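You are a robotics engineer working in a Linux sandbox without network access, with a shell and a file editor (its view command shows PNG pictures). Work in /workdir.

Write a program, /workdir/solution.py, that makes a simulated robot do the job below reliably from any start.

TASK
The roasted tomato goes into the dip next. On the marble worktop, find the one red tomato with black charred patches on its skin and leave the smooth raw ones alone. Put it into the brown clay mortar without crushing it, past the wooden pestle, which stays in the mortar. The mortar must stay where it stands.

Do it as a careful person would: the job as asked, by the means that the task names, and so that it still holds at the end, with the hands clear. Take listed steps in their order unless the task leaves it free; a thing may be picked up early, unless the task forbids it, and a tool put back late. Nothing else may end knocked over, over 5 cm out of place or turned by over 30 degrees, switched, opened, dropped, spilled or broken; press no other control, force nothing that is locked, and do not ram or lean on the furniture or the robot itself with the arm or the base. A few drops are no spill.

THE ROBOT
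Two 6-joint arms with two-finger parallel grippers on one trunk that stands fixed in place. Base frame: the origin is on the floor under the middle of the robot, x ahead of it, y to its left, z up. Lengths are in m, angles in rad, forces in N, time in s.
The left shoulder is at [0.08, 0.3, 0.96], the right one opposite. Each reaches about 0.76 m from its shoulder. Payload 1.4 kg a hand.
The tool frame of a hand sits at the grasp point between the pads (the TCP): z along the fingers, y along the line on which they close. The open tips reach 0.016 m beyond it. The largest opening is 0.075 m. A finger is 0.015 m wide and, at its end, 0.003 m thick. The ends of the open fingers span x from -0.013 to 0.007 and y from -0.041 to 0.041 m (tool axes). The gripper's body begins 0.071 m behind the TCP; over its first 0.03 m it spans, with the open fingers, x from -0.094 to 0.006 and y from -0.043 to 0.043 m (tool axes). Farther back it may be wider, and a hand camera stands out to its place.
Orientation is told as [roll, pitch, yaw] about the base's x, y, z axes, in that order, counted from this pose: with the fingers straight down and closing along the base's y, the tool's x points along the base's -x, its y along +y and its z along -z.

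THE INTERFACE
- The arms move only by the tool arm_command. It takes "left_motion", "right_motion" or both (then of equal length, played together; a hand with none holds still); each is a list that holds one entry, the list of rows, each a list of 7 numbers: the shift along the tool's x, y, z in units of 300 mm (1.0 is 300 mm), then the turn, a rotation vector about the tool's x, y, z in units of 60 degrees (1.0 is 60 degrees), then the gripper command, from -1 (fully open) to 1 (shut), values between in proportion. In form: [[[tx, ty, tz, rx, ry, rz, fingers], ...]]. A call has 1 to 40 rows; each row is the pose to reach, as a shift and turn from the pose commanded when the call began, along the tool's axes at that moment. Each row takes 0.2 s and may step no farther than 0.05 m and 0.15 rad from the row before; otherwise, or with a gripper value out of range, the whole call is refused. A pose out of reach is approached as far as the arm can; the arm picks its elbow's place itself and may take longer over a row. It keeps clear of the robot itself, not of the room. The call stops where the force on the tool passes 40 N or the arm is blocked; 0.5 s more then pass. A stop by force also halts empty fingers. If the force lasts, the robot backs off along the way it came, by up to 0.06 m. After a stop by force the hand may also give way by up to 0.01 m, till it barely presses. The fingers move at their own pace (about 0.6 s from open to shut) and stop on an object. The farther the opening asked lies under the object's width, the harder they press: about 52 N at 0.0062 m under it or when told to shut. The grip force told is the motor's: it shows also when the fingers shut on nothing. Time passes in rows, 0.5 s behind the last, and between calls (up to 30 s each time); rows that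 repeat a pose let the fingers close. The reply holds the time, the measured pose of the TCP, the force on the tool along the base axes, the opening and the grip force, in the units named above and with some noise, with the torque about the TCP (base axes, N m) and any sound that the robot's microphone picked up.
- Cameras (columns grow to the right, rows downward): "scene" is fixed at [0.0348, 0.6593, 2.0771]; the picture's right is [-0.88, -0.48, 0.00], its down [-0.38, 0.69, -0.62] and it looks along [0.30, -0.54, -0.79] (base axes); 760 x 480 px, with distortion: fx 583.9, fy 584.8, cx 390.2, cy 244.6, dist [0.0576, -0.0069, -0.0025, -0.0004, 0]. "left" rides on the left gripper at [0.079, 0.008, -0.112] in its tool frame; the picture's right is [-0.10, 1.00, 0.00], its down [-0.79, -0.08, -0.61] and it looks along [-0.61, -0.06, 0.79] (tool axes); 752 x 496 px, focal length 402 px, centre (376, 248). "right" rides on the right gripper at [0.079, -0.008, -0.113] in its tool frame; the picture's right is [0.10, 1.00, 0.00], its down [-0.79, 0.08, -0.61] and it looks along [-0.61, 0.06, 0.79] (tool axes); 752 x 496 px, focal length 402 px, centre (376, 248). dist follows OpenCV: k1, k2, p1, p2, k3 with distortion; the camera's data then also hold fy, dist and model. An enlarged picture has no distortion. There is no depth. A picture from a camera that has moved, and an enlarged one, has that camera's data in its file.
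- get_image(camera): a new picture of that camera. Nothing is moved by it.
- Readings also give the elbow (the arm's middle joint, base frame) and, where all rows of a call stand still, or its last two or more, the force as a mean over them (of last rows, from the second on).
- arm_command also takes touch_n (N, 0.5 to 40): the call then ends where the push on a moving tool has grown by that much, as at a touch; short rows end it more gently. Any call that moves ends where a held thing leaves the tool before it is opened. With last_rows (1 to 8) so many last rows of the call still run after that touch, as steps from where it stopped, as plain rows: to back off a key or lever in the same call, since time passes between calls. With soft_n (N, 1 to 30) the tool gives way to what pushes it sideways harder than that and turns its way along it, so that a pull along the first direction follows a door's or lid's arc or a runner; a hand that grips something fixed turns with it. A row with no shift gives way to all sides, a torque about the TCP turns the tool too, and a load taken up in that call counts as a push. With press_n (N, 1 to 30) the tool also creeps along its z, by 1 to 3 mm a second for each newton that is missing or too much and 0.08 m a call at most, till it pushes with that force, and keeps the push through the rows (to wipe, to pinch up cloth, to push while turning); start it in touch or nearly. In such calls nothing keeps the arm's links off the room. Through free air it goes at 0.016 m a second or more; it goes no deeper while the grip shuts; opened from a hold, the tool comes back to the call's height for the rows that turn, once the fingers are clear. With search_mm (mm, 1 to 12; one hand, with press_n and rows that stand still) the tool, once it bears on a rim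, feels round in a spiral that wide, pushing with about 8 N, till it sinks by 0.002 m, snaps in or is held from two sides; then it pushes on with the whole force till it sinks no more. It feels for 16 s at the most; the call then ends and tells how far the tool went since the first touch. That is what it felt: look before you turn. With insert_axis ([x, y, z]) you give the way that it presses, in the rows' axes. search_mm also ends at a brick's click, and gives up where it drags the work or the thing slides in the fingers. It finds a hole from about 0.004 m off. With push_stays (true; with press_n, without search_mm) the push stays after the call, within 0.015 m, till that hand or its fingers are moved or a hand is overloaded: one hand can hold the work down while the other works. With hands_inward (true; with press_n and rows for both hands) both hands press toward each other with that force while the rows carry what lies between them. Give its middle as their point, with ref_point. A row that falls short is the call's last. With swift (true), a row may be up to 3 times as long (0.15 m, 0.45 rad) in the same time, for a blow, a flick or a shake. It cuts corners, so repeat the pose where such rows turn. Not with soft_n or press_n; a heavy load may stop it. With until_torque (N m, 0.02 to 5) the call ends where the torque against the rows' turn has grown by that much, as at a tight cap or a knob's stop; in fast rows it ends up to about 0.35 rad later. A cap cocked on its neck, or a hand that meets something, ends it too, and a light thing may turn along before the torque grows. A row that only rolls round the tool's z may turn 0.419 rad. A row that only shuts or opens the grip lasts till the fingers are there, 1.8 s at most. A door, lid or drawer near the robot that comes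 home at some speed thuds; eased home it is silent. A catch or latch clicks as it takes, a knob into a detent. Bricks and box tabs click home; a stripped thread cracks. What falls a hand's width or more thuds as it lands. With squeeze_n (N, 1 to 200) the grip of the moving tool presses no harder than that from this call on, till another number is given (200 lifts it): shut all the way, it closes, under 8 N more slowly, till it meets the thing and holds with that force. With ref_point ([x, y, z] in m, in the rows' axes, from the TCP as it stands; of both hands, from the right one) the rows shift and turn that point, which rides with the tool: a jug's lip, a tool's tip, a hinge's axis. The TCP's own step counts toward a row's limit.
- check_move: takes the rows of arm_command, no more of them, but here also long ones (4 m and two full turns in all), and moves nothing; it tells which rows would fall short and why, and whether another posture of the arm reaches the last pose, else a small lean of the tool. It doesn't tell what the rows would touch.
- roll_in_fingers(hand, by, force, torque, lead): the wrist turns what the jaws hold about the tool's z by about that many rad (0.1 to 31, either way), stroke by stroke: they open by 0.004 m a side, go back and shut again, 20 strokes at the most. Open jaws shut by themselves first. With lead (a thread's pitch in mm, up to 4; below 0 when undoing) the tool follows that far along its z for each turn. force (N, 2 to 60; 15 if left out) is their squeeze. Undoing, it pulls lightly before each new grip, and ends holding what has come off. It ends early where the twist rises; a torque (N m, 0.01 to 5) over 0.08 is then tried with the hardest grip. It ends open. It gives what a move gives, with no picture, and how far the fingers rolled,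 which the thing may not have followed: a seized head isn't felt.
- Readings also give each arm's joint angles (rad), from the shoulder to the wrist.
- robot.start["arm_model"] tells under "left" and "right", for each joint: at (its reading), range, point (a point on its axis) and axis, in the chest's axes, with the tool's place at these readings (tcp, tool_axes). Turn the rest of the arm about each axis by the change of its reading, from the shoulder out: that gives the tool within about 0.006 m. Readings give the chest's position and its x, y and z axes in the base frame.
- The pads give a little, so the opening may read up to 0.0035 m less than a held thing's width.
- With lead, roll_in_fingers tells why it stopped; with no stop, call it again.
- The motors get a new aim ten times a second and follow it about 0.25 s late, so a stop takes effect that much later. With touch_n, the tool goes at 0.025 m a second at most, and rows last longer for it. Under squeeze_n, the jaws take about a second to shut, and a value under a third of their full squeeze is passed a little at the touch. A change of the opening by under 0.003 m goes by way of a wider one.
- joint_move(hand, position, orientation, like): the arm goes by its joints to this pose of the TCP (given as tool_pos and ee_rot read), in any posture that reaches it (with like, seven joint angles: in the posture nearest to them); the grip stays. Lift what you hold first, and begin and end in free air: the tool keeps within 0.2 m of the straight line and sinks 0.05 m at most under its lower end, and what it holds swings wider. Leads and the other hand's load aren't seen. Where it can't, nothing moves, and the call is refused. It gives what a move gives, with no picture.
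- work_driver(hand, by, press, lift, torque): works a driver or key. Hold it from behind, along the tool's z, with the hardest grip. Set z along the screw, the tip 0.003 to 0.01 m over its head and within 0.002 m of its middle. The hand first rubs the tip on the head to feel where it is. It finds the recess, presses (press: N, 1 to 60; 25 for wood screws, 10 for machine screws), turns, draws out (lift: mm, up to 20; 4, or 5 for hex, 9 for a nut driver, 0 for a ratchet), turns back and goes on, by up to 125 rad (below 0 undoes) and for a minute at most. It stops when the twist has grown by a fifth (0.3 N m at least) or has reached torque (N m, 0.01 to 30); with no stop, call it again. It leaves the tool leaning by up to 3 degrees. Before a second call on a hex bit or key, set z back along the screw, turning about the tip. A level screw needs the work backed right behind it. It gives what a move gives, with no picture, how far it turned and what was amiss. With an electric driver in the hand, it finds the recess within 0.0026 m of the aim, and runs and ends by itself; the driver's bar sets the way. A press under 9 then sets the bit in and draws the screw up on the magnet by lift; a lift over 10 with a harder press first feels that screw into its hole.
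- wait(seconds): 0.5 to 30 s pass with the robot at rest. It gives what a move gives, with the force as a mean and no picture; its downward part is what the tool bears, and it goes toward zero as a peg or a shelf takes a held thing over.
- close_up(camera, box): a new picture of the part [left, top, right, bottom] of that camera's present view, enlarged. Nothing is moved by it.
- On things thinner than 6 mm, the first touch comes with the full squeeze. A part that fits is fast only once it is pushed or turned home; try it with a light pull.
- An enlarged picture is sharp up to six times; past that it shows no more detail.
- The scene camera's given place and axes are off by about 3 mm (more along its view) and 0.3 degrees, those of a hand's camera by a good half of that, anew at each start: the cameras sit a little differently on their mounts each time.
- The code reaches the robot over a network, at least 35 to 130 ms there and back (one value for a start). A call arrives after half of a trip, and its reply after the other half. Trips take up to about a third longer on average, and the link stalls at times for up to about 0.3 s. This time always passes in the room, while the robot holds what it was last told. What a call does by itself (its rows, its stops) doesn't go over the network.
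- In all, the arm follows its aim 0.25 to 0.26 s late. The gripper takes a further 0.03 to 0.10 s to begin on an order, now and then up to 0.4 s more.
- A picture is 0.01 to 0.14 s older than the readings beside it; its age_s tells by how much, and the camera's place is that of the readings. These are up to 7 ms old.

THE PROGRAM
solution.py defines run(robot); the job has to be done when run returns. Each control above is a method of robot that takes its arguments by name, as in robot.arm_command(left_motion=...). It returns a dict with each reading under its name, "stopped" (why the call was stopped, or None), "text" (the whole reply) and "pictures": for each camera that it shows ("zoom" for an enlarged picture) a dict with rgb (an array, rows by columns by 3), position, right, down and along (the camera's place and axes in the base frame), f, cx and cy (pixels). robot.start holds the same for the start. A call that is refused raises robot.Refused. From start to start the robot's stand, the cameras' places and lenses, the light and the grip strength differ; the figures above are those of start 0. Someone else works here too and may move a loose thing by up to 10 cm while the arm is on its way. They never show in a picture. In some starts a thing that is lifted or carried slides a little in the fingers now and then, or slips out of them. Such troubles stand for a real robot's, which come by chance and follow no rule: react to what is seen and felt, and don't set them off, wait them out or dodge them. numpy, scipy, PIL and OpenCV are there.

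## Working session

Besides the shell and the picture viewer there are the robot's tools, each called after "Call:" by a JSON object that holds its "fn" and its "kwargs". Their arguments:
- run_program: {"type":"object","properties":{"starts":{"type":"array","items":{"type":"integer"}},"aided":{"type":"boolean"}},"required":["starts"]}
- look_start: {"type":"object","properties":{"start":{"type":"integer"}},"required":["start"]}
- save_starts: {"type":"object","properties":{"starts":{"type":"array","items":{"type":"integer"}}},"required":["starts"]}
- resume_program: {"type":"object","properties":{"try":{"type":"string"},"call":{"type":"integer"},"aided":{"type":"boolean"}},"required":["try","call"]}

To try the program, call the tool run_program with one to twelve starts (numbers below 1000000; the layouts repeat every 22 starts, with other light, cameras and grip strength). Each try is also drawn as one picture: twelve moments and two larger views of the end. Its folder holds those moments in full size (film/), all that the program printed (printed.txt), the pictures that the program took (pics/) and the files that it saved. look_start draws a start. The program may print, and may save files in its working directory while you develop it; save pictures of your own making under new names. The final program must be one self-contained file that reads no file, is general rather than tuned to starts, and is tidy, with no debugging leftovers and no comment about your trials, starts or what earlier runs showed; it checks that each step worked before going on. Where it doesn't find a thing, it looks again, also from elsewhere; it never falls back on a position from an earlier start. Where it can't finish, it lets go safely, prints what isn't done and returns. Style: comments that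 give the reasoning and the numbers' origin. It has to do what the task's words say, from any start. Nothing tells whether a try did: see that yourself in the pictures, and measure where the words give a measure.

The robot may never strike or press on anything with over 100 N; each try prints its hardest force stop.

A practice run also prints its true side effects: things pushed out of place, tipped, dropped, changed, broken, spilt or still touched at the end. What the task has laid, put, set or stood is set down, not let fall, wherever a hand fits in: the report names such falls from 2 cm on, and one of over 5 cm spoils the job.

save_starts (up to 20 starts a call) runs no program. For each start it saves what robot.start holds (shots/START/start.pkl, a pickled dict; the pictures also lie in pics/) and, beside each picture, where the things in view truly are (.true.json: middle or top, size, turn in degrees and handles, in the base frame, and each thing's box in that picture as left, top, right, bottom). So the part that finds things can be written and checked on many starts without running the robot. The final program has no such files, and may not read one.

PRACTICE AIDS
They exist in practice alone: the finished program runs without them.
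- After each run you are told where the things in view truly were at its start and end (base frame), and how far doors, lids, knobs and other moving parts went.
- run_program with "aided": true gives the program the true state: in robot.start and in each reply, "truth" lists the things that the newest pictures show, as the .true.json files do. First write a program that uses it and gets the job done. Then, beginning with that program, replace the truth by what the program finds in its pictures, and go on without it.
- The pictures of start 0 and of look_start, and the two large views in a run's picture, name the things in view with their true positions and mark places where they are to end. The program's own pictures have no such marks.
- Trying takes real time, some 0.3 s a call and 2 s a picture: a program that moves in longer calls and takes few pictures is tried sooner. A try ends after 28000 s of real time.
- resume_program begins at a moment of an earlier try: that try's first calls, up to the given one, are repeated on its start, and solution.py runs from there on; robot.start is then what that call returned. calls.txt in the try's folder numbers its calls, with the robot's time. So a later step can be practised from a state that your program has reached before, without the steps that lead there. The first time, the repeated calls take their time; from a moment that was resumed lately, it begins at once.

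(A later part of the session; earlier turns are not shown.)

Call:
{"fn": "run_program", "kwargs": {"starts": [1000,1001,1002,1003,1004,1005,1006,1007,1008,1009,1010]}}

```text
start 1000: the program ran to its end; ended at 62 s after 39 calls; force stops 0; side effects: none; picture: runs/029_start1000/film.png
truly, at the start (base frame, m): roasted tomato middle [0.5, 0.009, 0.925], turned -90.0 degrees; clay mortar middle [0.52, -0.25, 0.981], turned -90.0 degrees; spring onion slice middle [0.501, -0.27, 0.951], turned 153.0 degrees; roasted shallot piece middle [0.485, -0.253, 0.937], turned -31.0 degrees; kitchen scale tare button middle [0.634, 0.31, 0.919], slid to -0.0 (shut 0.0, open 0.002); roasted shallot piece middle [0.473, -0.232, 0.953], turned -108.0 degrees; roasted shallot piece middle [0.505, -0.275, 0.937], turned -6.0 degrees; spring onion slice middle [0.486, -0.236, 0.948], turned -168.0 degrees; roasted chilli middle [0.501, -0.26, 0.932], turned -61.0 degrees; roasted garlic clove middle [0.494, -0.24, 0.939], turned -131.0 degrees; roasted shallot piece middle [0.526, -0.283, 0.931], turned -16.0 degrees; spring onion slice middle [0.531, -0.283, 0.937], turned -93.0 degrees; roasted shallot piece middle [0.485, -0.217, 0.951], turned 48.0 degrees; roasted chilli middle [0.51, -0.254, 0.927], turned -7.0 degrees; spring onion slice middle [0.528, -0.272, 0.938], turned -105.0 degrees; side plate middle [0.5, 0.01, 0.91], turned -90.0 degrees
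truly, at the end (base frame, m): roasted tomato middle [0.487, -0.267, 0.971], turned -92.0 degrees; clay mortar middle [0.52, -0.25, 0.981], turned -90.0 degrees; roasted shallot piece middle [0.473, -0.232, 0.952], turned -106.0 degrees; spring onion slice middle [0.487, -0.235, 0.949], turned -172.0 degrees; roasted shallot piece middle [0.513, -0.288, 0.933], turned -101.0 degrees; roasted shallot piece middle [0.485, -0.217, 0.951], turned 48.0 degrees; roasted shallot piece middle [0.525, -0.283, 0.93], turned -15.0 degrees; roasted shallot piece middle [0.532, -0.29, 0.934], turned 12.0 degrees; spring onion slice middle [0.53, -0.283, 0.937], turned -92.0 degrees; spring onion slice middle [0.528, -0.272, 0.938], turned -105.0 degrees; roasted shallot piece middle [0.498, -0.218, 0.944], turned 56.0 degrees; roasted garlic clove middle [0.53, -0.267, 0.928], turned 43.0 degrees; roasted shallot piece middle [0.546, -0.276, 0.935], turned -6.0 degrees; wooden pestle middle [0.579, -0.223, 1.058], turned -167.0 degrees; kitchen scale tare button middle [0.634, 0.31, 0.919], slid to -0.0 (shut 0.0, open 0.002)
truly, parts that move: kitchen scale tare button slides from 0 (shut) to 2 (open) mm: -0 at the start, -0 to -0 on the way, -0 at the end
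Done: the roasted tomato lies in the mortar, which stands where it stood.

start 1001: the program ran to its end; ended at 96 s after 64 calls; force stops 0; side effects: none; picture: runs/029_start1001/film.png
truly, at the start (base frame, m): roasted tomato middle [0.5, 0.059, 0.925], turned -90.0 degrees; clay mortar middle [0.52, -0.2, 0.981], turned -90.0 degrees; side plate middle [0.5, 0.06, 0.91], turned -90.0 degrees; kitchen scale tare button middle [0.634, 0.36, 0.919], slid to -0.0 (shut 0.0, open 0.002); spring onion slice middle [0.501, -0.22, 0.951], turned 153.0 degrees; top drawer middle [0.547, -0.4, 0.779], slid to 0.0 (shut 0.0, open 0.475); wooden pestle middle [0.579, -0.173, 1.058], turned -168.0 degrees; tongs middle [0.736, 0.285, 0.915], turned 2.0 degrees; kitchen scale middle [0.72, 0.415, 0.909], turned -90.0 degrees
truly, at the end (base frame, m): roasted tomato middle [0.486, -0.215, 0.973], turned -108.0 degrees; clay mortar middle [0.52, -0.2, 0.981], turned -90.0 degrees; spring onion slice middle [0.53, -0.233, 0.937], turned -91.0 degrees; wooden pestle middle [0.579, -0.173, 1.058], turned -168.0 degrees; top drawer middle [0.547, -0.4, 0.779], slid to 0.0 (shut 0.0, open 0.475); kitchen scale tare button middle [0.634, 0.36, 0.919], slid to -0.0 (shut 0.0, open 0.002); side plate middle [0.5, 0.06, 0.91], turned -90.0 degrees
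truly, parts that move: kitchen scale tare button slides from 0 (shut) to 2 (open) mm: -0 at the start, -0 to -0 on the way, -0 at the end; top drawer slides from 0 (shut) to 475 (open) mm: 0 at the start, 0 to 0 on the way, 0 at the end; second drawer slides from 0 (shut) to 475 (open) mm: 0 at the start, 0 to 0 on the way, 0 at the end
Setback: the tomato sat too near the edge of the fingers
Done: the roasted tomato lies in the mortar, which stands where it stood.

start 1002: the program ran to its end; ended at 58 s after 39 calls; force stops 0; side effects: none; picture: runs/029_start1002/film.png
truly, at the start (base frame, m): roasted tomato middle [0.5, 0.009, 0.925], turned -90.0 degrees; clay mortar middle [0.52, -0.25, 0.981], turned -90.0 degrees; kitchen scale tare button middle [0.634, 0.31, 0.919], slid to -0.0 (shut 0.0, open 0.002); roasted shallot piece middle [0.498, -0.218, 0.944], turned 56.0 degrees; side plate middle [0.5, 0.01, 0.91], turned -90.0 degrees; top drawer middle [0.547, -0.45, 0.779], slid to 0.0 (shut 0.0, open 0.475); wooden pestle middle [0.579, -0.223, 1.058], turned -168.0 degrees; kitchen scale middle [0.72, 0.365, 0.909], turned -90.0 degrees; tongs middle [0.736, 0.235, 0.915], turned 2.0 degrees
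truly, at the end (base frame, m): roasted tomato middle [0.487, -0.267, 0.972], turned -97.0 degrees; clay mortar middle [0.52, -0.25, 0.981], turned -90.0 degrees; roasted shallot piece middle [0.485, -0.217, 0.951], turned 47.0 degrees; roasted shallot piece middle [0.498, -0.218, 0.944], turned 56.0 degrees; wooden pestle middle [0.579, -0.223, 1.058], turned -167.0 degrees; top drawer middle [0.547, -0.45, 0.779], slid to 0.0 (shut 0.0, open 0.475); kitchen scale tare button middle [0.634, 0.31, 0.919], slid to -0.0 (shut 0.0, open 0.002)
truly, parts that move: kitchen scale tare button slides from 0 (shut) to 2 (open) mm: -0 at the start, -0 to -0 on the way, -0 at the end; top drawer slides from 0 (shut) to 475 (open) mm: 0 at the start, 0 to 0 on the way, 0 at the end; second drawer slides from 0 (shut) to 475 (open) mm: 0 at the start, 0 to 0 on the way, 0 at the end
Done: the roasted tomato lies in the mortar, which stands where it stood.

start 1003: the program ran to its end; ended at 57 s after 37 calls; force stops 0; side effects: none; picture: runs/029_start1003/film.png
truly, at the start (base frame, m): roasted tomato middle [0.5, 0.059, 0.925], turned -90.0 degrees; clay mortar middle [0.52, -0.2, 0.981], turned -90.0 degrees; side plate middle [0.5, 0.06, 0.91], turned -90.0 degrees; kitchen scale tare button middle [0.634, 0.36, 0.919], slid to -0.0 (shut 0.0, open 0.002); roasted shallot piece middle [0.498, -0.168, 0.944], turned 56.0 degrees; top drawer middle [0.547, -0.4, 0.779], slid to 0.0 (shut 0.0, open 0.475); tongs middle [0.736, 0.285, 0.915], turned 2.0 degrees; wooden pestle middle [0.579, -0.173, 1.058], turned -168.0 degrees; kitchen scale middle [0.72, 0.415, 0.909], turned -90.0 degrees
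truly, at the end (base frame, m): roasted tomato middle [0.487, -0.217, 0.971], turned -103.0 degrees; clay mortar middle [0.52, -0.2, 0.981], turned -90.0 degrees; roasted shallot piece middle [0.485, -0.167, 0.951], turned 47.0 degrees; roasted shallot piece middle [0.498, -0.168, 0.944], turned 56.0 degrees; roasted shallot piece middle [0.546, -0.226, 0.935], turned -5.0 degrees; wooden pestle middle [0.579, -0.173, 1.058], turned -168.0 degrees; kitchen scale tare button middle [0.634, 0.36, 0.919], slid to -0.0 (shut 0.0, open 0.002); top drawer middle [0.547, -0.4, 0.779], slid to 0.0 (shut 0.0, open 0.475); side plate middle [0.5, 0.06, 0.91], turned -90.0 degrees
truly, parts that move: kitchen scale tare button slides from 0 (shut) to 2 (open) mm: -0 at the start, -0 to -0 on the way, -0 at the end; top drawer slides from 0 (shut) to 475 (open) mm: 0 at the start, 0 to 0 on the way, 0 at the end; second drawer slides from 0 (shut) to 475 (open) mm: 0 at the start, 0 to 0 on the way, 0 at the end
Done: the roasted tomato lies in the mortar, which stands where it stood.

start 1004: the program ran to its end; ended at 59 s after 39 calls; force stops 0; side effects: none; picture: runs/029_start1004/film.png
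truly, at the start (base frame, m): roasted tomato middle [0.5, 0.059, 0.925], turned -90.0 degrees; clay mortar middle [0.52, -0.2, 0.981], turned -90.0 degrees; side plate middle [0.5, 0.06, 0.91], turned -90.0 degrees; top drawer middle [0.547, -0.4, 0.779], slid to 0.0 (shut 0.0, open 0.475); tongs middle [0.736, 0.285, 0.915], turned 2.0 degrees; wooden pestle middle [0.579, -0.173, 1.058], turned -168.0 degrees; spoon middle [0.69, 0.175, 0.909], turned -2.0 degrees
truly, at the end (base frame, m): roasted tomato middle [0.489, -0.22, 0.97], turned -91.0 degrees; clay mortar middle [0.52, -0.2, 0.981], turned -90.0 degrees; wooden pestle middle [0.579, -0.173, 1.058], turned -167.0 degrees; side plate middle [0.5, 0.06, 0.91], turned -90.0 degrees
truly, parts that move: top drawer slides from 0 (shut) to 475 (open) mm: 0 at the start, 0 to 0 on the way, 0 at the end; kitchen scale tare button slides from 0 (shut) to 2 (open) mm: -0 at the start, -0 to -0 on the way, -0 at the end; second drawer slides from 0 (shut) to 475 (open) mm: 0 at the start, 0 to 0 on the way, 0 at the end
Done: the roasted tomato lies in the mortar, which stands where it stood.

start 1005: the program ran to its end; ended at 59 s after 41 calls; force stops 0; side effects: none; picture: runs/029_start1005/film.png
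truly, at the start (base frame, m): roasted tomato middle [0.5, 0.059, 0.925], turned -90.0 degrees; clay mortar middle [0.52, -0.2, 0.981], turned -90.0 degrees; side plate middle [0.5, 0.06, 0.91], turned -90.0 degrees; kitchen scale tare button middle [0.634, 0.36, 0.919], slid to -0.0 (shut 0.0, open 0.002); roasted shallot piece middle [0.485, -0.167, 0.951], turned 48.0 degrees; roasted shallot piece middle [0.546, -0.226, 0.935], turned -5.0 degrees; roasted shallot piece middle [0.498, -0.168, 0.944], turned 56.0 degrees; top drawer middle [0.547, -0.4, 0.779], slid to 0.0 (shut 0.0, open 0.475); tongs middle [0.736, 0.285, 0.915], turned 2.0 degrees; wooden pestle middle [0.579, -0.173, 1.058], turned -168.0 degrees; kitchen scale middle [0.72, 0.415, 0.909], turned -90.0 degrees
truly, at the end (base frame, m): roasted tomato middle [0.486, -0.216, 0.972], turned -98.0 degrees; clay mortar middle [0.52, -0.2, 0.981], turned -90.0 degrees; roasted shallot piece middle [0.485, -0.167, 0.951], turned 47.0 degrees; spring onion slice middle [0.528, -0.221, 0.938], turned -105.0 degrees; roasted shallot piece middle [0.498, -0.168, 0.944], turned 56.0 degrees; roasted shallot piece middle [0.546, -0.226, 0.935], turned -5.0 degrees; wooden pestle middle [0.579, -0.173, 1.058], turned -167.0 degrees; kitchen scale tare button middle [0.634, 0.36, 0.919], slid to -0.0 (shut 0.0, open 0.002); top drawer middle [0.547, -0.4, 0.779], slid to 0.0 (shut 0.0, open 0.475); side plate middle [0.5, 0.06, 0.91], turned -90.0 degrees
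truly, parts that move: kitchen scale tare button slides from 0 (shut) to 2 (open) mm: -0 at the start, -0 to -0 on the way, -0 at the end; top drawer slides from 0 (shut) to 475 (open) mm: 0 at the start, 0 to 0 on the way, 0 at the end; second drawer slides from 0 (shut) to 475 (open) mm: 0 at the start, 0 to 0 on the way, 0 at the end
Done: the roasted tomato lies in the mortar, which stands where it stood.

start 1006: the program ran to its end; ended at 107 s after 66 calls; force stops 0; side effects: none; picture: runs/029_start1006/film.png
truly, at the start (base frame, m): roasted tomato middle [0.5, 0.059, 0.925], turned -90.0 degrees; clay mortar middle [0.52, -0.2, 0.981], turned -90.0 degrees; roasted shallot piece middle [0.485, -0.167, 0.951], turned 48.0 degrees; top drawer middle [0.547, -0.4, 0.779], slid to 0.0 (shut 0.0, open 0.475); roasted shallot piece middle [0.498, -0.168, 0.944], turned 56.0 degrees; kitchen scale tare button middle [0.634, 0.36, 0.919], slid to -0.0 (shut 0.0, open 0.002)
truly, at the end (base frame, m): roasted tomato middle [0.487, -0.217, 0.971], turned -102.0 degrees; clay mortar middle [0.52, -0.2, 0.981], turned -90.0 degrees; roasted shallot piece middle [0.485, -0.167, 0.951], turned 47.0 degrees; roasted shallot piece middle [0.498, -0.168, 0.944], turned 56.0 degrees; roasted shallot piece middle [0.546, -0.226, 0.935], turned -5.0 degrees; wooden pestle middle [0.579, -0.173, 1.058], turned -167.0 degrees; kitchen scale tare button middle [0.634, 0.36, 0.919], slid to -0.0 (shut 0.0, open 0.002); top drawer middle [0.547, -0.4, 0.779], slid to 0.0 (shut 0.0, open 0.475)
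truly, parts that move: top drawer slides from 0 (shut) to 475 (open) mm: 0 at the start, 0 to 0 on the way, 0 at the end; kitchen scale tare button slides from 0 (shut) to 2 (open) mm: -0 at the start, -0 to -0 on the way, -0 at the end; second drawer slides from 0 (shut) to 475 (open) mm: 0 at the start, 0 to 0 on the way, 0 at the end
Setback: the tomato sat too near the edge of the fingers
Done: the roasted tomato lies in the mortar, which stands where it stood.

start 1007: the program ran to its end; ended at 59 s after 39 calls; force stops 0; side effects: none; picture: runs/029_start1007/film.png
truly, at the start (base frame, m): roasted tomato middle [0.5, 0.059, 0.925], turned -90.0 degrees; clay mortar middle [0.52, -0.2, 0.981], turned -90.0 degrees; side plate middle [0.5, 0.06, 0.91], turned -90.0 degrees; roasted shallot piece middle [0.49, -0.234, 0.939], turned -49.0 degrees; spring onion slice middle [0.501, -0.22, 0.951], turned 153.0 degrees; top drawer middle [0.547, -0.4, 0.779], slid to 0.0 (shut 0.0, open 0.475); tongs middle [0.736, 0.285, 0.915], turned 2.0 degrees; wooden pestle middle [0.579, -0.173, 1.058], turned -168.0 degrees; kitchen scale middle [0.72, 0.415, 0.909], turned -90.0 degrees
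truly, at the end (base frame, m): roasted tomato middle [0.485, -0.214, 0.973], turned -110.0 degrees; clay mortar middle [0.52, -0.2, 0.981], turned -90.0 degrees; roasted shallot piece middle [0.531, -0.24, 0.934], turned 12.0 degrees; wooden pestle middle [0.579, -0.173, 1.058], turned -168.0 degrees; top drawer middle [0.547, -0.4, 0.779], slid to 0.0 (shut 0.0, open 0.475)
truly, parts that move: top drawer slides from 0 (shut) to 475 (open) mm: 0 at the start, 0 to 0 on the way, 0 at the end; kitchen scale tare button slides from 0 (shut) to 2 (open) mm: -0 at the start, -0 to -0 on the way, -0 at the end; second drawer slides from 0 (shut) to 475 (open) mm: 0 at the start, 0 to 0 on the way, 0 at the end
Done: the roasted tomato lies in the mortar, which stands where it stood.

start 1008: the program ran to its end; ended at 58 s after 39 calls; force stops 0; side effects: none; picture: runs/029_start1008/film.png
truly, at the start (base frame, m): roasted tomato middle [0.5, 0.059, 0.925], turned -90.0 degrees; clay mortar middle [0.52, -0.2, 0.981], turned -90.0 degrees; side plate middle [0.5, 0.06, 0.91], turned -90.0 degrees; kitchen scale tare button middle [0.634, 0.36, 0.919], slid to -0.0 (shut 0.0, open 0.002); spring onion slice middle [0.528, -0.222, 0.938], turned -105.0 degrees; roasted shallot piece middle [0.546, -0.226, 0.935], turned -5.0 degrees; top drawer middle [0.547, -0.4, 0.779], slid to 0.0 (shut 0.0, open 0.475); roasted shallot piece middle [0.498, -0.168, 0.944], turned 56.0 degrees; tongs middle [0.736, 0.285, 0.915], turned 2.0 degrees; kitchen scale middle [0.72, 0.415, 0.909], turned -90.0 degrees
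truly, at the end (base frame, m): roasted tomato middle [0.487, -0.217, 0.971], turned -98.0 degrees; clay mortar middle [0.52, -0.2, 0.981], turned -90.0 degrees; roasted shallot piece middle [0.485, -0.167, 0.951], turned 47.0 degrees; spring onion slice middle [0.528, -0.222, 0.938], turned -105.0 degrees; roasted shallot piece middle [0.498, -0.168, 0.944], turned 56.0 degrees; roasted shallot piece middle [0.546, -0.226, 0.935], turned -5.0 degrees; kitchen scale tare button middle [0.634, 0.36, 0.919], slid to -0.0 (shut 0.0, open 0.002); wooden pestle middle [0.579, -0.173, 1.058], turned -167.0 degrees; top drawer middle [0.547, -0.4, 0.779], slid to 0.0 (shut 0.0, open 0.475); side plate middle [0.5, 0.06, 0.91], turned -90.0 degrees
truly, parts that move: kitchen scale tare button slides from 0 (shut) to 2 (open) mm: -0 at the start, -0 to -0 on the way, -0 at the end; top drawer slides from 0 (shut) to 475 (open) mm: 0 at the start, 0 to 0 on the way, 0 at the end; second drawer slides from 0 (shut) to 475 (open) mm: 0 at the start, 0 to 0 on the way, 0 at the end
Done: the roasted tomato lies in the mortar, which stands where it stood.

start 1009: the program ran to its end; ended at 62 s after 52 calls; force stops 0; side effects: none; picture: runs/029_start1009/film.png
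truly, at the start (base frame, m): roasted tomato middle [0.5, 0.059, 0.925], turned -90.0 degrees; clay mortar middle [0.52, -0.2, 0.981], turned -90.0 degrees; side plate middle [0.5, 0.06, 0.91], turned -90.0 degrees; kitchen scale tare button middle [0.634, 0.36, 0.919], slid to -0.0 (shut 0.0, open 0.002); top drawer middle [0.547, -0.4, 0.779], slid to 0.0 (shut 0.0, open 0.475); wooden pestle middle [0.579, -0.173, 1.058], turned -168.0 degrees; tongs middle [0.736, 0.285, 0.915], turned 2.0 degrees; kitchen scale middle [0.72, 0.415, 0.909], turned -90.0 degrees
truly, at the end (base frame, m): roasted tomato middle [0.487, -0.217, 0.971], turned -100.0 degrees; clay mortar middle [0.52, -0.2, 0.981], turned -90.0 degrees; wooden pestle middle [0.579, -0.173, 1.058], turned -167.0 degrees; kitchen scale tare button middle [0.634, 0.36, 0.919], slid to -0.0 (shut 0.0, open 0.002)
truly, parts that move: kitchen scale tare button slides from 0 (shut) to 2 (open) mm: -0 at the start, -0 to -0 on the way, -0 at the end; top drawer slides from 0 (shut) to 475 (open) mm: 0 at the start, 0 to 0 on the way, 0 at the end; second drawer slides from 0 (shut) to 475 (open) mm: 0 at the start, 0 to 0 on the way, 0 at the end
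Done: the roasted tomato lies in the mortar, which stands where it stood.

start 1010: the program ran to its end; ended at 58 s after 37 calls; force stops 0; side effects: none; picture: runs/029_start1010/film.png
truly, at the start (base frame, m): roasted tomato middle [0.5, 0.059, 0.925], turned -90.0 degrees; clay mortar middle [0.52, -0.2, 0.981], turned -90.0 degrees; side plate middle [0.5, 0.06, 0.91], turned -90.0 degrees; kitchen scale tare button middle [0.634, 0.36, 0.919], slid to -0.0 (shut 0.0, open 0.002); spring onion slice middle [0.486, -0.186, 0.948], turned -168.0 degrees; roasted shallot piece middle [0.485, -0.167, 0.951], turned 48.0 degrees; roasted shallot piece middle [0.546, -0.226, 0.935], turned -5.0 degrees; roasted shallot piece middle [0.498, -0.168, 0.944], turned 56.0 degrees; top drawer middle [0.547, -0.4, 0.779], slid to 0.0 (shut 0.0, open 0.475); wooden pestle middle [0.579, -0.173, 1.058], turned -168.0 degrees; tongs middle [0.736, 0.285, 0.915], turned 2.0 degrees; kitchen scale middle [0.72, 0.415, 0.909], turned -90.0 degrees
truly, at the end (base frame, m): roasted tomato middle [0.487, -0.217, 0.97], turned -94.0 degrees; clay mortar middle [0.52, -0.2, 0.981], turned -90.0 degrees; roasted shallot piece middle [0.472, -0.182, 0.953], turned -106.0 degrees; roasted shallot piece middle [0.485, -0.167, 0.95], turned 47.0 degrees; spring onion slice middle [0.536, -0.215, 0.938], turned -94.0 degrees; roasted garlic clove middle [0.532, -0.214, 0.928], turned 48.0 degrees; roasted shallot piece middle [0.546, -0.226, 0.935], turned -7.0 degrees; roasted shallot piece middle [0.499, -0.167, 0.943], turned 52.0 degrees; wooden pestle middle [0.579, -0.173, 1.058], turned -168.0 degrees; kitchen scale tare button middle [0.634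, 0.36, 0.919], slid to -0.0 (shut 0.0, open 0.002); top drawer middle [0.547, -0.4, 0.779], slid to 0.0 (shut 0.0, open 0.475); side plate middle [0.5, 0.06, 0.91], turned -90.0 degrees
truly, parts that move: kitchen scale tare button slides from 0 (shut) to 2 (open) mm: -0 at the start, -0 to -0 on the way, -0 at the end; top drawer slides from 0 (shut) to 475 (open) mm: 0 at the start, 0 to 0 on the way, 0 at the end; second drawer slides from 0 (shut) to 475 (open) mm: 0 at the start, 0 to 0 on the way, 0 at the end
Done: the roasted tomato lies in the mortar, which stands where it stood.
```

View /workdir/runs/029_start1006/film.png

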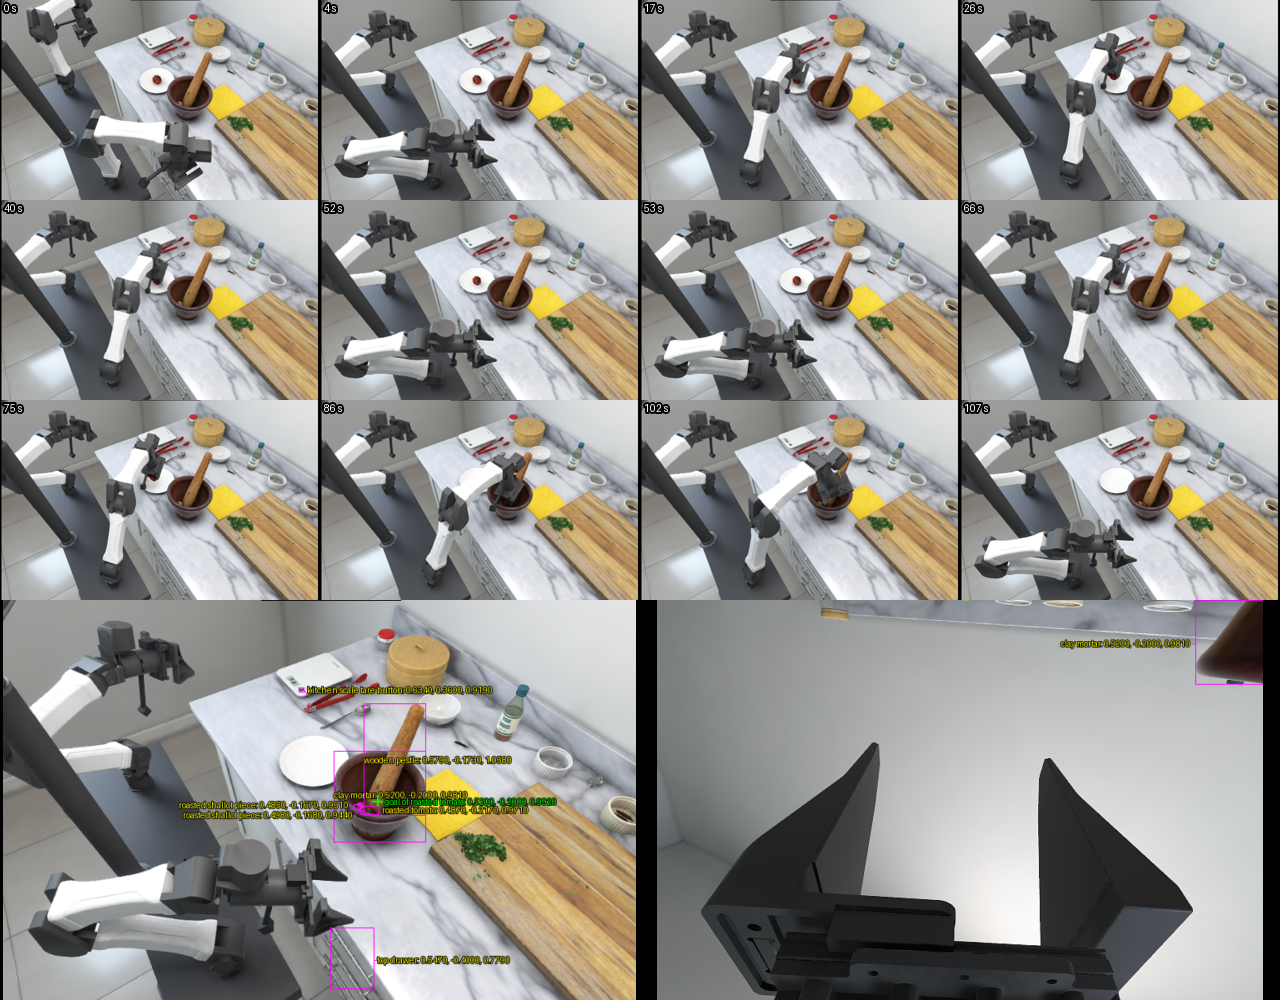

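View /workdir/runs/029_start1009/film.png

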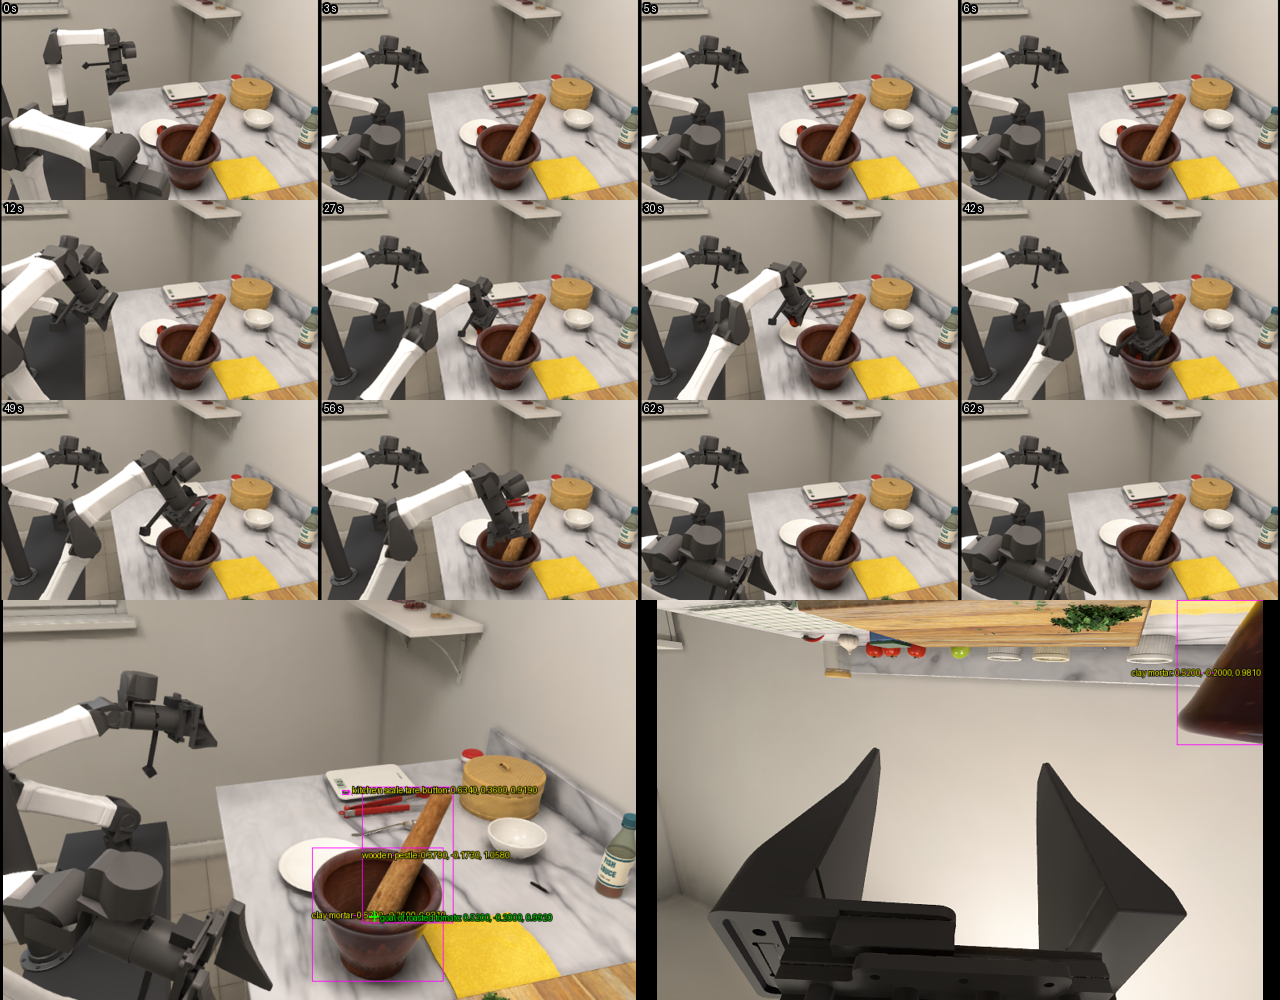

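```bash
cd /workdir/runs; cut -c1-150 029_start1009/calls.txt | head -60; ls 029_start1009/pics | grep png | tr '\n' ' '
```

```text
1 1.4 s joint_move
2 2.9 s joint_move
3 2.9 s get_image
4 3.1 s close_up
5 4.0 s get_image
6 4.2 s close_up
7 4.4 s close_up
8 4.6 s close_up
9 5.2 s get_image
10 5.3 s close_up
11 5.5 s close_up
12 5.9 s close_up
13 6.5 s get_image
14 6.6 s close_up
15 6.8 s close_up
16 7.2 s close_up
17 11.8 s arm_command
18 11.8 s get_image
19 11.9 s close_up
20 16.0 s arm_command
21 16.1 s get_image
22 18.2 s arm_command
23 18.3 s get_image
24 20.2 s arm_command
25 20.2 s get_image
26 21.4 s arm_command
27 21.5 s get_image
28 22.5 s arm_command
29 22.6 s get_image
30 26.5 s arm_command
31 26.6 s get_image
32 30.2 s arm_command
33 30.2 s get_image
34 30.4 s get_image
35 30.6 s close_up
36 35.5 s arm_command
37 35.5 s get_image
38 38.2 s arm_command
39 38.2 s get_image
40 40.4 s arm_command
41 40.4 s get_image
42 41.6 s arm_command
43 41.6 s get_image
44 43.2 s arm_command
45 45.2 s arm_command
46 49.4 s arm_command
47 49.4 s get_image
48 56.2 s arm_command
49 56.2 s get_image
50 61.5 s arm_command
51 61.5 s get_image
52 61.8 s close_up
000_left.png 000_right.png 000_scene.png 003_scene.png 004_zoom.png 005_scene.png 006_zoom.png 007_zoom.png 008_zoom.png 009_scene.png 010_zoom.png 011_zoom.png 012_zoom.png 013_scene.png 014_zoom.png 015_zoom.png 016_zoom.png 019_right.png 020_zoom.png 022_right.png 025_right.png 027_right.png 029_right.png 031_right.png 034_right.png 036_right.png 037_scene.png 038_zoom.png 041_right.png 043_right.png 045_right.png 048_right.png 053_right.png 056_right.png 059_scene.png 060_zoom.png 
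```

Call:
{"fn": "run_program", "kwargs": {"starts": [1011,1012,1013,1014,1015,1016,1017,1018,1019,1020,1021]}}

```text
start 1011: the program ran to its end; ended at 59 s after 39 calls; force stops 0; side effects: none; picture: runs/030_start1011/film.png
truly, at the start (base frame, m): roasted tomato middle [0.5, 0.059, 0.925], turned -90.0 degrees; clay mortar middle [0.52, -0.2, 0.981], turned -90.0 degrees; side plate middle [0.5, 0.06, 0.91], turned -90.0 degrees; kitchen scale tare button middle [0.634, 0.36, 0.919], slid to -0.0 (shut 0.0, open 0.002); top drawer middle [0.547, -0.4, 0.779], slid to 0.0 (shut 0.0, open 0.475); tongs middle [0.736, 0.285, 0.915], turned 2.0 degrees; kitchen scale middle [0.72, 0.415, 0.909], turned -90.0 degrees; spoon middle [0.69, 0.175, 0.909], turned -2.0 degrees; wooden pestle middle [0.579, -0.173, 1.058], turned -168.0 degrees
truly, at the end (base frame, m): roasted tomato middle [0.486, -0.217, 0.972], turned -103.0 degrees; clay mortar middle [0.52, -0.2, 0.981], turned -90.0 degrees; kitchen scale tare button middle [0.634, 0.36, 0.919], slid to -0.0 (shut 0.0, open 0.002); wooden pestle middle [0.579, -0.173, 1.058], turned -168.0 degrees; top drawer middle [0.547, -0.4, 0.779], slid to 0.0 (shut 0.0, open 0.475); side plate middle [0.5, 0.06, 0.91], turned -90.0 degrees
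truly, parts that move: kitchen scale tare button slides from 0 (shut) to 2 (open) mm: -0 at the start, -0 to -0 on the way, -0 at the end; top drawer slides from 0 (shut) to 475 (open) mm: 0 at the start, 0 to 0 on the way, 0 at the end; second drawer slides from 0 (shut) to 475 (open) mm: 0 at the start, 0 to 0 on the way, 0 at the end
Done: the roasted tomato lies in the mortar, which stands where it stood.

start 1012: the program ran to its end; ended at 63 s after 41 calls; force stops 0; side effects: none; picture: runs/030_start1012/film.png
truly, at the start (base frame, m): roasted tomato middle [0.55, 0.059, 0.925], turned -90.0 degrees; clay mortar middle [0.57, -0.2, 0.981], turned -90.0 degrees; roasted shallot piece middle [0.596, -0.226, 0.935], turned -5.0 degrees; top drawer middle [0.597, -0.4, 0.779], slid to 0.0 (shut 0.0, open 0.475); side plate middle [0.55, 0.06, 0.91], turned -90.0 degrees; wooden pestle middle [0.629, -0.173, 1.058], turned -168.0 degrees; kitchen scale tare button middle [0.684, 0.36, 0.919], slid to -0.0 (shut 0.0, open 0.002); second drawer middle [0.597, -0.4, 0.635], slid to 0.0 (shut 0.0, open 0.475); left cupboard door middle [0.399, 0.199, 0.51], turned to 0.0 degrees (shut 0.0, open 108.0)
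truly, at the end (base frame, m): roasted tomato middle [0.537, -0.217, 0.971], turned -97.0 degrees; clay mortar middle [0.57, -0.2, 0.981], turned -90.0 degrees; roasted shallot piece middle [0.597, -0.226, 0.935], turned -6.0 degrees; wooden pestle middle [0.629, -0.173, 1.058], turned -168.0 degrees; kitchen scale tare button middle [0.684, 0.36, 0.919], slid to -0.0 (shut 0.0, open 0.002); top drawer middle [0.597, -0.4, 0.779], slid to 0.0 (shut 0.0, open 0.475)
truly, parts that move: top drawer slides from 0 (shut) to 475 (open) mm: 0 at the start, 0 to 0 on the way, 0 at the end; kitchen scale tare button slides from 0 (shut) to 2 (open) mm: -0 at the start, -0 to -0 on the way, -0 at the end; second drawer slides from 0 (shut) to 475 (open) mm: 0 at the start, 0 to 0 on the way, 0 at the end; left cupboard door turns from 0 (shut) to 108 (open) degrees: 0 at the start, 0 to 0 on the way, 0 at the end
Done: the roasted tomato lies in the mortar, which stands where it stood.

start 1013: the program ran to its end; ended at 55 s after 37 calls; force stops 0; side effects: none; picture: runs/030_start1013/film.png
truly, at the start (base frame, m): roasted tomato middle [0.5, 0.009, 0.925], turned -90.0 degrees; clay mortar middle [0.52, -0.25, 0.981], turned -90.0 degrees; spring onion slice middle [0.501, -0.27, 0.951], turned 153.0 degrees; roasted shallot piece middle [0.485, -0.253, 0.937], turned -31.0 degrees; roasted shallot piece middle [0.473, -0.232, 0.953], turned -108.0 degrees; roasted shallot piece middle [0.505, -0.275, 0.937], turned -6.0 degrees; spring onion slice middle [0.486, -0.236, 0.948], turned -168.0 degrees; roasted garlic clove middle [0.494, -0.24, 0.939], turned -131.0 degrees; roasted shallot piece middle [0.526, -0.283, 0.931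], turned -16.0 degrees; kitchen scale tare button middle [0.634, 0.31, 0.919], slid to -0.0 (shut 0.0, open 0.002); spring onion slice middle [0.531, -0.283, 0.937], turned -93.0 degrees; roasted shallot piece middle [0.485, -0.217, 0.951], turned 48.0 degrees; spring onion slice middle [0.528, -0.272, 0.938], turned -105.0 degrees; roasted shallot piece middle [0.498, -0.218, 0.944], turned 56.0 degrees; roasted shallot piece middle [0.546, -0.276, 0.935], turned -5.0 degrees; side plate middle [0.5, 0.01, 0.91], turned -90.0 degrees
truly, at the end (base frame, m): roasted tomato middle [0.488, -0.268, 0.97], turned -95.0 degrees; clay mortar middle [0.52, -0.25, 0.981], turned -90.0 degrees; roasted shallot piece middle [0.473, -0.232, 0.953], turned -102.0 degrees; spring onion slice middle [0.487, -0.235, 0.949], turned -159.0 degrees; roasted garlic clove middle [0.483, -0.235, 0.936], turned -58.0 degrees; roasted shallot piece middle [0.512, -0.274, 0.936], turned -2.0 degrees; roasted shallot piece middle [0.486, -0.217, 0.95], turned 45.0 degrees; roasted shallot piece middle [0.532, -0.289, 0.933], turned 12.0 degrees; roasted shallot piece middle [0.527, -0.283, 0.93], turned -9.0 degrees; spring onion slice middle [0.53, -0.28, 0.933], turned -89.0 degrees; spring onion slice middle [0.532, -0.266, 0.937], turned -106.0 degrees; roasted shallot piece middle [0.5, -0.217, 0.942], turned 49.0 degrees; roasted shallot piece middle [0.546, -0.276, 0.935], turned -7.0 degrees; wooden pestle middle [0.579, -0.223, 1.058], turned -168.0 degrees; top drawer middle [0.547, -0.45, 0.779], slid to 0.0 (shut 0.0, open 0.475); kitchen scale tare button middle [0.634, 0.31, 0.919], slid to -0.0 (shut 0.0, open 0.002)
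truly, parts that move: kitchen scale tare button slides from 0 (shut) to 2 (open) mm: -0 at the start, -0 to -0 on the way, -0 at the end; top drawer slides from 0 (shut) to 475 (open) mm: 0 at the start, 0 to 0 on the way, 0 at the end
Done: the roasted tomato lies in the mortar, which stands where it stood.

start 1014: the program ran to its end; ended at 60 s after 39 calls; force stops 0; side effects: none; picture: runs/030_start1014/film.png
truly, at the start (base frame, m): roasted tomato middle [0.5, 0.059, 0.925], turned -90.0 degrees; clay mortar middle [0.52, -0.2, 0.981], turned -90.0 degrees; side plate middle [0.5, 0.06, 0.91], turned -90.0 degrees; kitchen scale tare button middle [0.634, 0.36, 0.919], slid to -0.0 (shut 0.0, open 0.002); spring onion slice middle [0.501, -0.22, 0.951], turned 153.0 degrees; top drawer middle [0.547, -0.4, 0.779], slid to 0.0 (shut 0.0, open 0.475); tongs middle [0.736, 0.285, 0.915], turned 2.0 degrees; wooden pestle middle [0.579, -0.173, 1.058], turned -168.0 degrees; kitchen scale middle [0.72, 0.415, 0.909], turned -90.0 degrees
truly, at the end (base frame, m): roasted tomato middle [0.486, -0.216, 0.972], turned -104.0 degrees; clay mortar middle [0.52, -0.2, 0.981], turned -90.0 degrees; spring onion slice middle [0.53, -0.233, 0.937], turned -91.0 degrees; wooden pestle middle [0.579, -0.173, 1.058], turned -167.0 degrees; kitchen scale tare button middle [0.634, 0.36, 0.919], slid to -0.0 (shut 0.0, open 0.002); top drawer middle [0.547, -0.4, 0.779], slid to 0.0 (shut 0.0, open 0.475); side plate middle [0.5, 0.06, 0.91], turned -90.0 degrees
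truly, parts that move: kitchen scale tare button slides from 0 (shut) to 2 (open) mm: -0 at the start, -0 to -0 on the way, -0 at the end; top drawer slides from 0 (shut) to 475 (open) mm: 0 at the start, 0 to 0 on the way, 0 at the end; second drawer slides from 0 (shut) to 475 (open) mm: 0 at the start, 0 to 0 on the way, 0 at the end
Done: the roasted tomato lies in the mortar, which stands where it stood.

start 1015: the program ran to its end; ended at 61 s after 39 calls; force stops 0; side effects: none; picture: runs/030_start1015/film.png
truly, at the start (base frame, m): roasted tomato middle [0.55, 0.059, 0.925], turned -90.0 degrees; clay mortar middle [0.57, -0.2, 0.981], turned -90.0 degrees; top drawer middle [0.597, -0.4, 0.779], slid to 0.0 (shut 0.0, open 0.475); side plate middle [0.55, 0.06, 0.91], turned -90.0 degrees; wooden pestle middle [0.629, -0.173, 1.058], turned -168.0 degrees; kitchen scale tare button middle [0.684, 0.36, 0.919], slid to -0.0 (shut 0.0, open 0.002); second drawer middle [0.597, -0.4, 0.635], slid to 0.0 (shut 0.0, open 0.475); left cupboard door middle [0.399, 0.199, 0.51], turned to 0.0 degrees (shut 0.0, open 108.0)
truly, at the end (base frame, m): roasted tomato middle [0.545, -0.226, 0.97], turned -89.0 degrees; clay mortar middle [0.57, -0.2, 0.981], turned -90.0 degrees; wooden pestle middle [0.629, -0.173, 1.058], turned -168.0 degrees
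truly, parts that move: top drawer slides from 0 (shut) to 475 (open) mm: 0 at the start, 0 to 0 on the way, 0 at the end; kitchen scale tare button slides from 0 (shut) to 2 (open) mm: -0 at the start, -0 to -0 on the way, -0 at the end; second drawer slides from 0 (shut) to 475 (open) mm: 0 at the start, 0 to 0 on the way, 0 at the end; left cupboard door turns from 0 (shut) to 108 (open) degrees: 0 at the start, 0 to 0 on the way, 0 at the end
Done: the roasted tomato lies in the mortar, which stands where it stood.

start 1016: the program ran to its end; ended at 57 s after 39 calls; force stops 0; side effects: none; picture: runs/030_start1016/film.png
truly, at the start (base frame, m): roasted tomato middle [0.5, 0.009, 0.925], turned -90.0 degrees; clay mortar middle [0.52, -0.25, 0.981], turned -90.0 degrees; spring onion slice middle [0.501, -0.27, 0.951], turned 153.0 degrees; roasted shallot piece middle [0.473, -0.232, 0.953], turned -108.0 degrees; roasted shallot piece middle [0.505, -0.275, 0.937], turned -6.0 degrees; spring onion slice middle [0.486, -0.236, 0.948], turned -168.0 degrees; kitchen scale tare button middle [0.634, 0.31, 0.919], slid to -0.0 (shut 0.0, open 0.002); roasted garlic clove middle [0.494, -0.24, 0.939], turned -131.0 degrees; roasted shallot piece middle [0.526, -0.283, 0.931], turned -16.0 degrees; spring onion slice middle [0.531, -0.283, 0.937], turned -93.0 degrees; roasted shallot piece middle [0.485, -0.217, 0.951], turned 48.0 degrees; spring onion slice middle [0.528, -0.272, 0.938], turned -105.0 degrees; roasted shallot piece middle [0.498, -0.218, 0.944], turned 56.0 degrees; roasted shallot piece middle [0.546, -0.276, 0.935], turned -5.0 degrees; side plate middle [0.5, 0.01, 0.91], turned -90.0 degrees; top drawer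 middle [0.547, -0.45, 0.779], slid to 0.0 (shut 0.0, open 0.475)
truly, at the end (base frame, m): roasted tomato middle [0.486, -0.267, 0.972], turned -98.0 degrees; clay mortar middle [0.52, -0.25, 0.981], turned -90.0 degrees; roasted shallot piece middle [0.473, -0.232, 0.953], turned -107.0 degrees; roasted shallot piece middle [0.506, -0.274, 0.937], turned -5.0 degrees; spring onion slice middle [0.486, -0.236, 0.948], turned -167.0 degrees; roasted shallot piece middle [0.485, -0.217, 0.951], turned 47.0 degrees; roasted shallot piece middle [0.525, -0.283, 0.93], turned -15.0 degrees; roasted shallot piece middle [0.532, -0.291, 0.934], turned 12.0 degrees; spring onion slice middle [0.53, -0.283, 0.937], turned -91.0 degrees; spring onion slice middle [0.528, -0.272, 0.938], turned -105.0 degrees; roasted shallot piece middle [0.498, -0.218, 0.944], turned 56.0 degrees; roasted garlic clove middle [0.53, -0.267, 0.928], turned 43.0 degrees; roasted shallot piece middle [0.546, -0.276, 0.935], turned -5.0 degrees; wooden pestle middle [0.579, -0.223, 1.058], turned -167.0 degrees; kitchen scale tare button middle [0.634, 0.31, 0.919], slid to -0.0 (shut 0.0, open 0.002); top drawer middle [0.547, -0.45, 0.779], slid to 0.0 (shut 0.0, open 0.475)
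truly, parts that move: kitchen scale tare button slides from 0 (shut) to 2 (open) mm: -0 at the start, -0 to -0 on the way, -0 at the end; top drawer slides from 0 (shut) to 475 (open) mm: 0 at the start, 0 to 0 on the way, 0 at the end
Done: the roasted tomato lies in the mortar, which stands where it stood.

start 1017: the program ran to its end; ended at 61 s after 38 calls; force stops 0; side effects: none; picture: runs/030_start1017/film.png
truly, at the start (base frame, m): roasted tomato middle [0.5, 0.059, 0.925], turned -90.0 degrees; clay mortar middle [0.52, -0.2, 0.981], turned -90.0 degrees; side plate middle [0.5, 0.06, 0.91], turned -90.0 degrees; kitchen scale tare button middle [0.634, 0.36, 0.919], slid to -0.0 (shut 0.0, open 0.002); top drawer middle [0.547, -0.4, 0.779], slid to 0.0 (shut 0.0, open 0.475); tongs middle [0.736, 0.285, 0.915], turned 2.0 degrees; kitchen scale middle [0.72, 0.415, 0.909], turned -90.0 degrees; wooden pestle middle [0.579, -0.173, 1.058], turned -168.0 degrees; spoon middle [0.69, 0.175, 0.909], turned -2.0 degrees
truly, at the end (base frame, m): roasted tomato middle [0.488, -0.218, 0.971], turned -101.0 degrees; clay mortar middle [0.52, -0.2, 0.981], turned -90.0 degrees; roasted shallot piece middle [0.498, -0.168, 0.944], turned 56.0 degrees; wooden pestle middle [0.579, -0.173, 1.058], turned -167.0 degrees; kitchen scale tare button middle [0.634, 0.36, 0.919], slid to -0.0 (shut 0.0, open 0.002); top drawer middle [0.547, -0.4, 0.779], slid to 0.0 (shut 0.0, open 0.475); side plate middle [0.5, 0.06, 0.91], turned -90.0 degrees
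truly, parts that move: kitchen scale tare button slides from 0 (shut) to 2 (open) mm: -0 at the start, -0 to -0 on the way, -0 at the end; top drawer slides from 0 (shut) to 475 (open) mm: 0 at the start, 0 to 0 on the way, 0 at the end; second drawer slides from 0 (shut) to 475 (open) mm: 0 at the start, 0 to 0 on the way, 0 at the end
Done: the roasted tomato lies in the mortar, which stands where it stood.

start 1018: the program ran to its end; ended at 96 s after 64 calls; force stops 0; side effects: none; picture: runs/030_start1018/film.png
truly, at the start (base frame, m): roasted tomato middle [0.55, 0.059, 0.925], turned -90.0 degrees; clay mortar middle [0.57, -0.2, 0.981], turned -90.0 degrees; top drawer middle [0.597, -0.4, 0.779], slid to 0.0 (shut 0.0, open 0.475); side plate middle [0.55, 0.06, 0.91], turned -90.0 degrees; wooden pestle middle [0.629, -0.173, 1.058], turned -168.0 degrees; second drawer middle [0.597, -0.4, 0.635], slid to 0.0 (shut 0.0, open 0.475); left cupboard door middle [0.399, 0.199, 0.51], turned to 0.0 degrees (shut 0.0, open 108.0)
truly, at the end (base frame, m): roasted tomato middle [0.542, -0.224, 0.972], turned -102.0 degrees; clay mortar middle [0.57, -0.2, 0.981], turned -90.0 degrees; wooden pestle middle [0.629, -0.173, 1.058], turned -168.0 degrees
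truly, parts that move: top drawer slides from 0 (shut) to 475 (open) mm: 0 at the start, 0 to 0 on the way, 0 at the end; second drawer slides from 0 (shut) to 475 (open) mm: 0 at the start, 0 to 0 on the way, 0 at the end; left cupboard door turns from 0 (shut) to 108 (open) degrees: 0 at the start, 0 to 0 on the way, 0 at the end; kitchen scale tare button slides from 0 (shut) to 2 (open) mm: -0 at the start, -0 to -0 on the way, -0 at the end
Setback: stopped in row 14 (right hand): the held thing left the tool; the commanded pose is now the measured one
Done: the roasted tomato lies in the mortar, which stands where it stood.

start 1019: the program ran to its end; ended at 58 s after 37 calls; force stops 0; side effects: none; picture: runs/030_start1019/film.png
truly, at the start (base frame, m): roasted tomato middle [0.5, 0.009, 0.925], turned -90.0 degrees; clay mortar middle [0.52, -0.25, 0.981], turned -90.0 degrees; side plate middle [0.5, 0.01, 0.91], turned -90.0 degrees; top drawer middle [0.547, -0.45, 0.779], slid to 0.0 (shut 0.0, open 0.475); wooden pestle middle [0.579, -0.223, 1.058], turned -168.0 degrees; kitchen scale middle [0.72, 0.365, 0.909], turned -90.0 degrees; tongs middle [0.736, 0.235, 0.915], turned 2.0 degrees
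truly, at the end (base frame, m): roasted tomato middle [0.492, -0.275, 0.969], turned -84.0 degrees; clay mortar middle [0.52, -0.25, 0.981], turned -90.0 degrees; wooden pestle middle [0.579, -0.223, 1.058], turned -167.0 degrees
truly, parts that move: top drawer slides from 0 (shut) to 475 (open) mm: 0 at the start, 0 to 0 on the way, 0 at the end; kitchen scale tare button slides from 0 (shut) to 2 (open) mm: -0 at the start, -0 to -0 on the way, -0 at the end; second drawer slides from 0 (shut) to 475 (open) mm: 0 at the start, 0 to 0 on the way, 0 at the end
Done: the roasted tomato lies in the mortar, which stands where it stood.

start 1020: the program ran to its end; ended at 58 s after 39 calls; force stops 0; side effects: none; picture: runs/030_start1020/film.png
truly, at the start (base frame, m): roasted tomato middle [0.5, 0.059, 0.925], turned -90.0 degrees; clay mortar middle [0.52, -0.2, 0.981], turned -90.0 degrees; side plate middle [0.5, 0.06, 0.91], turned -90.0 degrees; kitchen scale tare button middle [0.634, 0.36, 0.919], slid to -0.0 (shut 0.0, open 0.002); roasted shallot piece middle [0.485, -0.167, 0.951], turned 48.0 degrees; roasted shallot piece middle [0.498, -0.168, 0.944], turned 56.0 degrees; top drawer middle [0.547, -0.4, 0.779], slid to 0.0 (shut 0.0, open 0.475); wooden pestle middle [0.579, -0.173, 1.058], turned -168.0 degrees; tongs middle [0.736, 0.285, 0.915], turned 2.0 degrees; kitchen scale middle [0.72, 0.415, 0.909], turned -90.0 degrees
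truly, at the end (base frame, m): roasted tomato middle [0.487, -0.217, 0.971], turned -101.0 degrees; clay mortar middle [0.52, -0.2, 0.981], turned -90.0 degrees; roasted shallot piece middle [0.485, -0.167, 0.951], turned 47.0 degrees; roasted shallot piece middle [0.546, -0.226, 0.935], turned -5.0 degrees; roasted shallot piece middle [0.498, -0.168, 0.944], turned 56.0 degrees; wooden pestle middle [0.579, -0.173, 1.058], turned -168.0 degrees; top drawer middle [0.547, -0.4, 0.779], slid to 0.0 (shut 0.0, open 0.475); kitchen scale tare button middle [0.634, 0.36, 0.919], slid to -0.0 (shut 0.0, open 0.002)
truly, parts that move: kitchen scale tare button slides from 0 (shut) to 2 (open) mm: -0 at the start, -0 to -0 on the way, -0 at the end; top drawer slides from 0 (shut) to 475 (open) mm: 0 at the start, 0 to 0 on the way, 0 at the end; second drawer slides from 0 (shut) to 475 (open) mm: 0 at the start, 0 to 0 on the way, 0 at the end
Done: the roasted tomato lies in the mortar, which stands where it stood.

start 1021: the program ran to its end; ended at 62 s after 40 calls; force stops 0; side effects: none; picture: runs/030_start1021/film.png
truly, at the start (base frame, m): roasted tomato middle [0.55, 0.059, 0.925], turned -90.0 degrees; clay mortar middle [0.57, -0.2, 0.981], turned -90.0 degrees; top drawer middle [0.597, -0.4, 0.779], slid to 0.0 (shut 0.0, open 0.475); side plate middle [0.55, 0.06, 0.91], turned -90.0 degrees; wooden pestle middle [0.629, -0.173, 1.058], turned -168.0 degrees; kitchen scale tare button middle [0.684, 0.36, 0.919], slid to -0.0 (shut 0.0, open 0.002); second drawer middle [0.597, -0.4, 0.635], slid to 0.0 (shut 0.0, open 0.475); left cupboard door middle [0.399, 0.199, 0.51], turned to 0.0 degrees (shut 0.0,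 open 108.0)
truly, at the end (base frame, m): clay mortar middle [0.57, -0.2, 0.981], turned -90.0 degrees; wooden pestle middle [0.629, -0.173, 1.058], turned -167.0 degrees; kitchen scale tare button middle [0.684, 0.36, 0.919], slid to -0.0 (shut 0.0, open 0.002); top drawer middle [0.597, -0.4, 0.779], slid to 0.0 (shut 0.0, open 0.475)
truly, parts that move: top drawer slides from 0 (shut) to 475 (open) mm: 0 at the start, 0 to 0 on the way, 0 at the end; kitchen scale tare button slides from 0 (shut) to 2 (open) mm: -0 at the start, -0 to -0 on the way, -0 at the end; second drawer slides from 0 (shut) to 475 (open) mm: 0 at the start, 0 to 0 on the way, 0 at the end; left cupboard door turns from 0 (shut) to 108 (open) degrees: 0 at the start, 0 to 0 on the way, 0 at the end
Done: the roasted tomato lies in the mortar, which stands where it stood.
```

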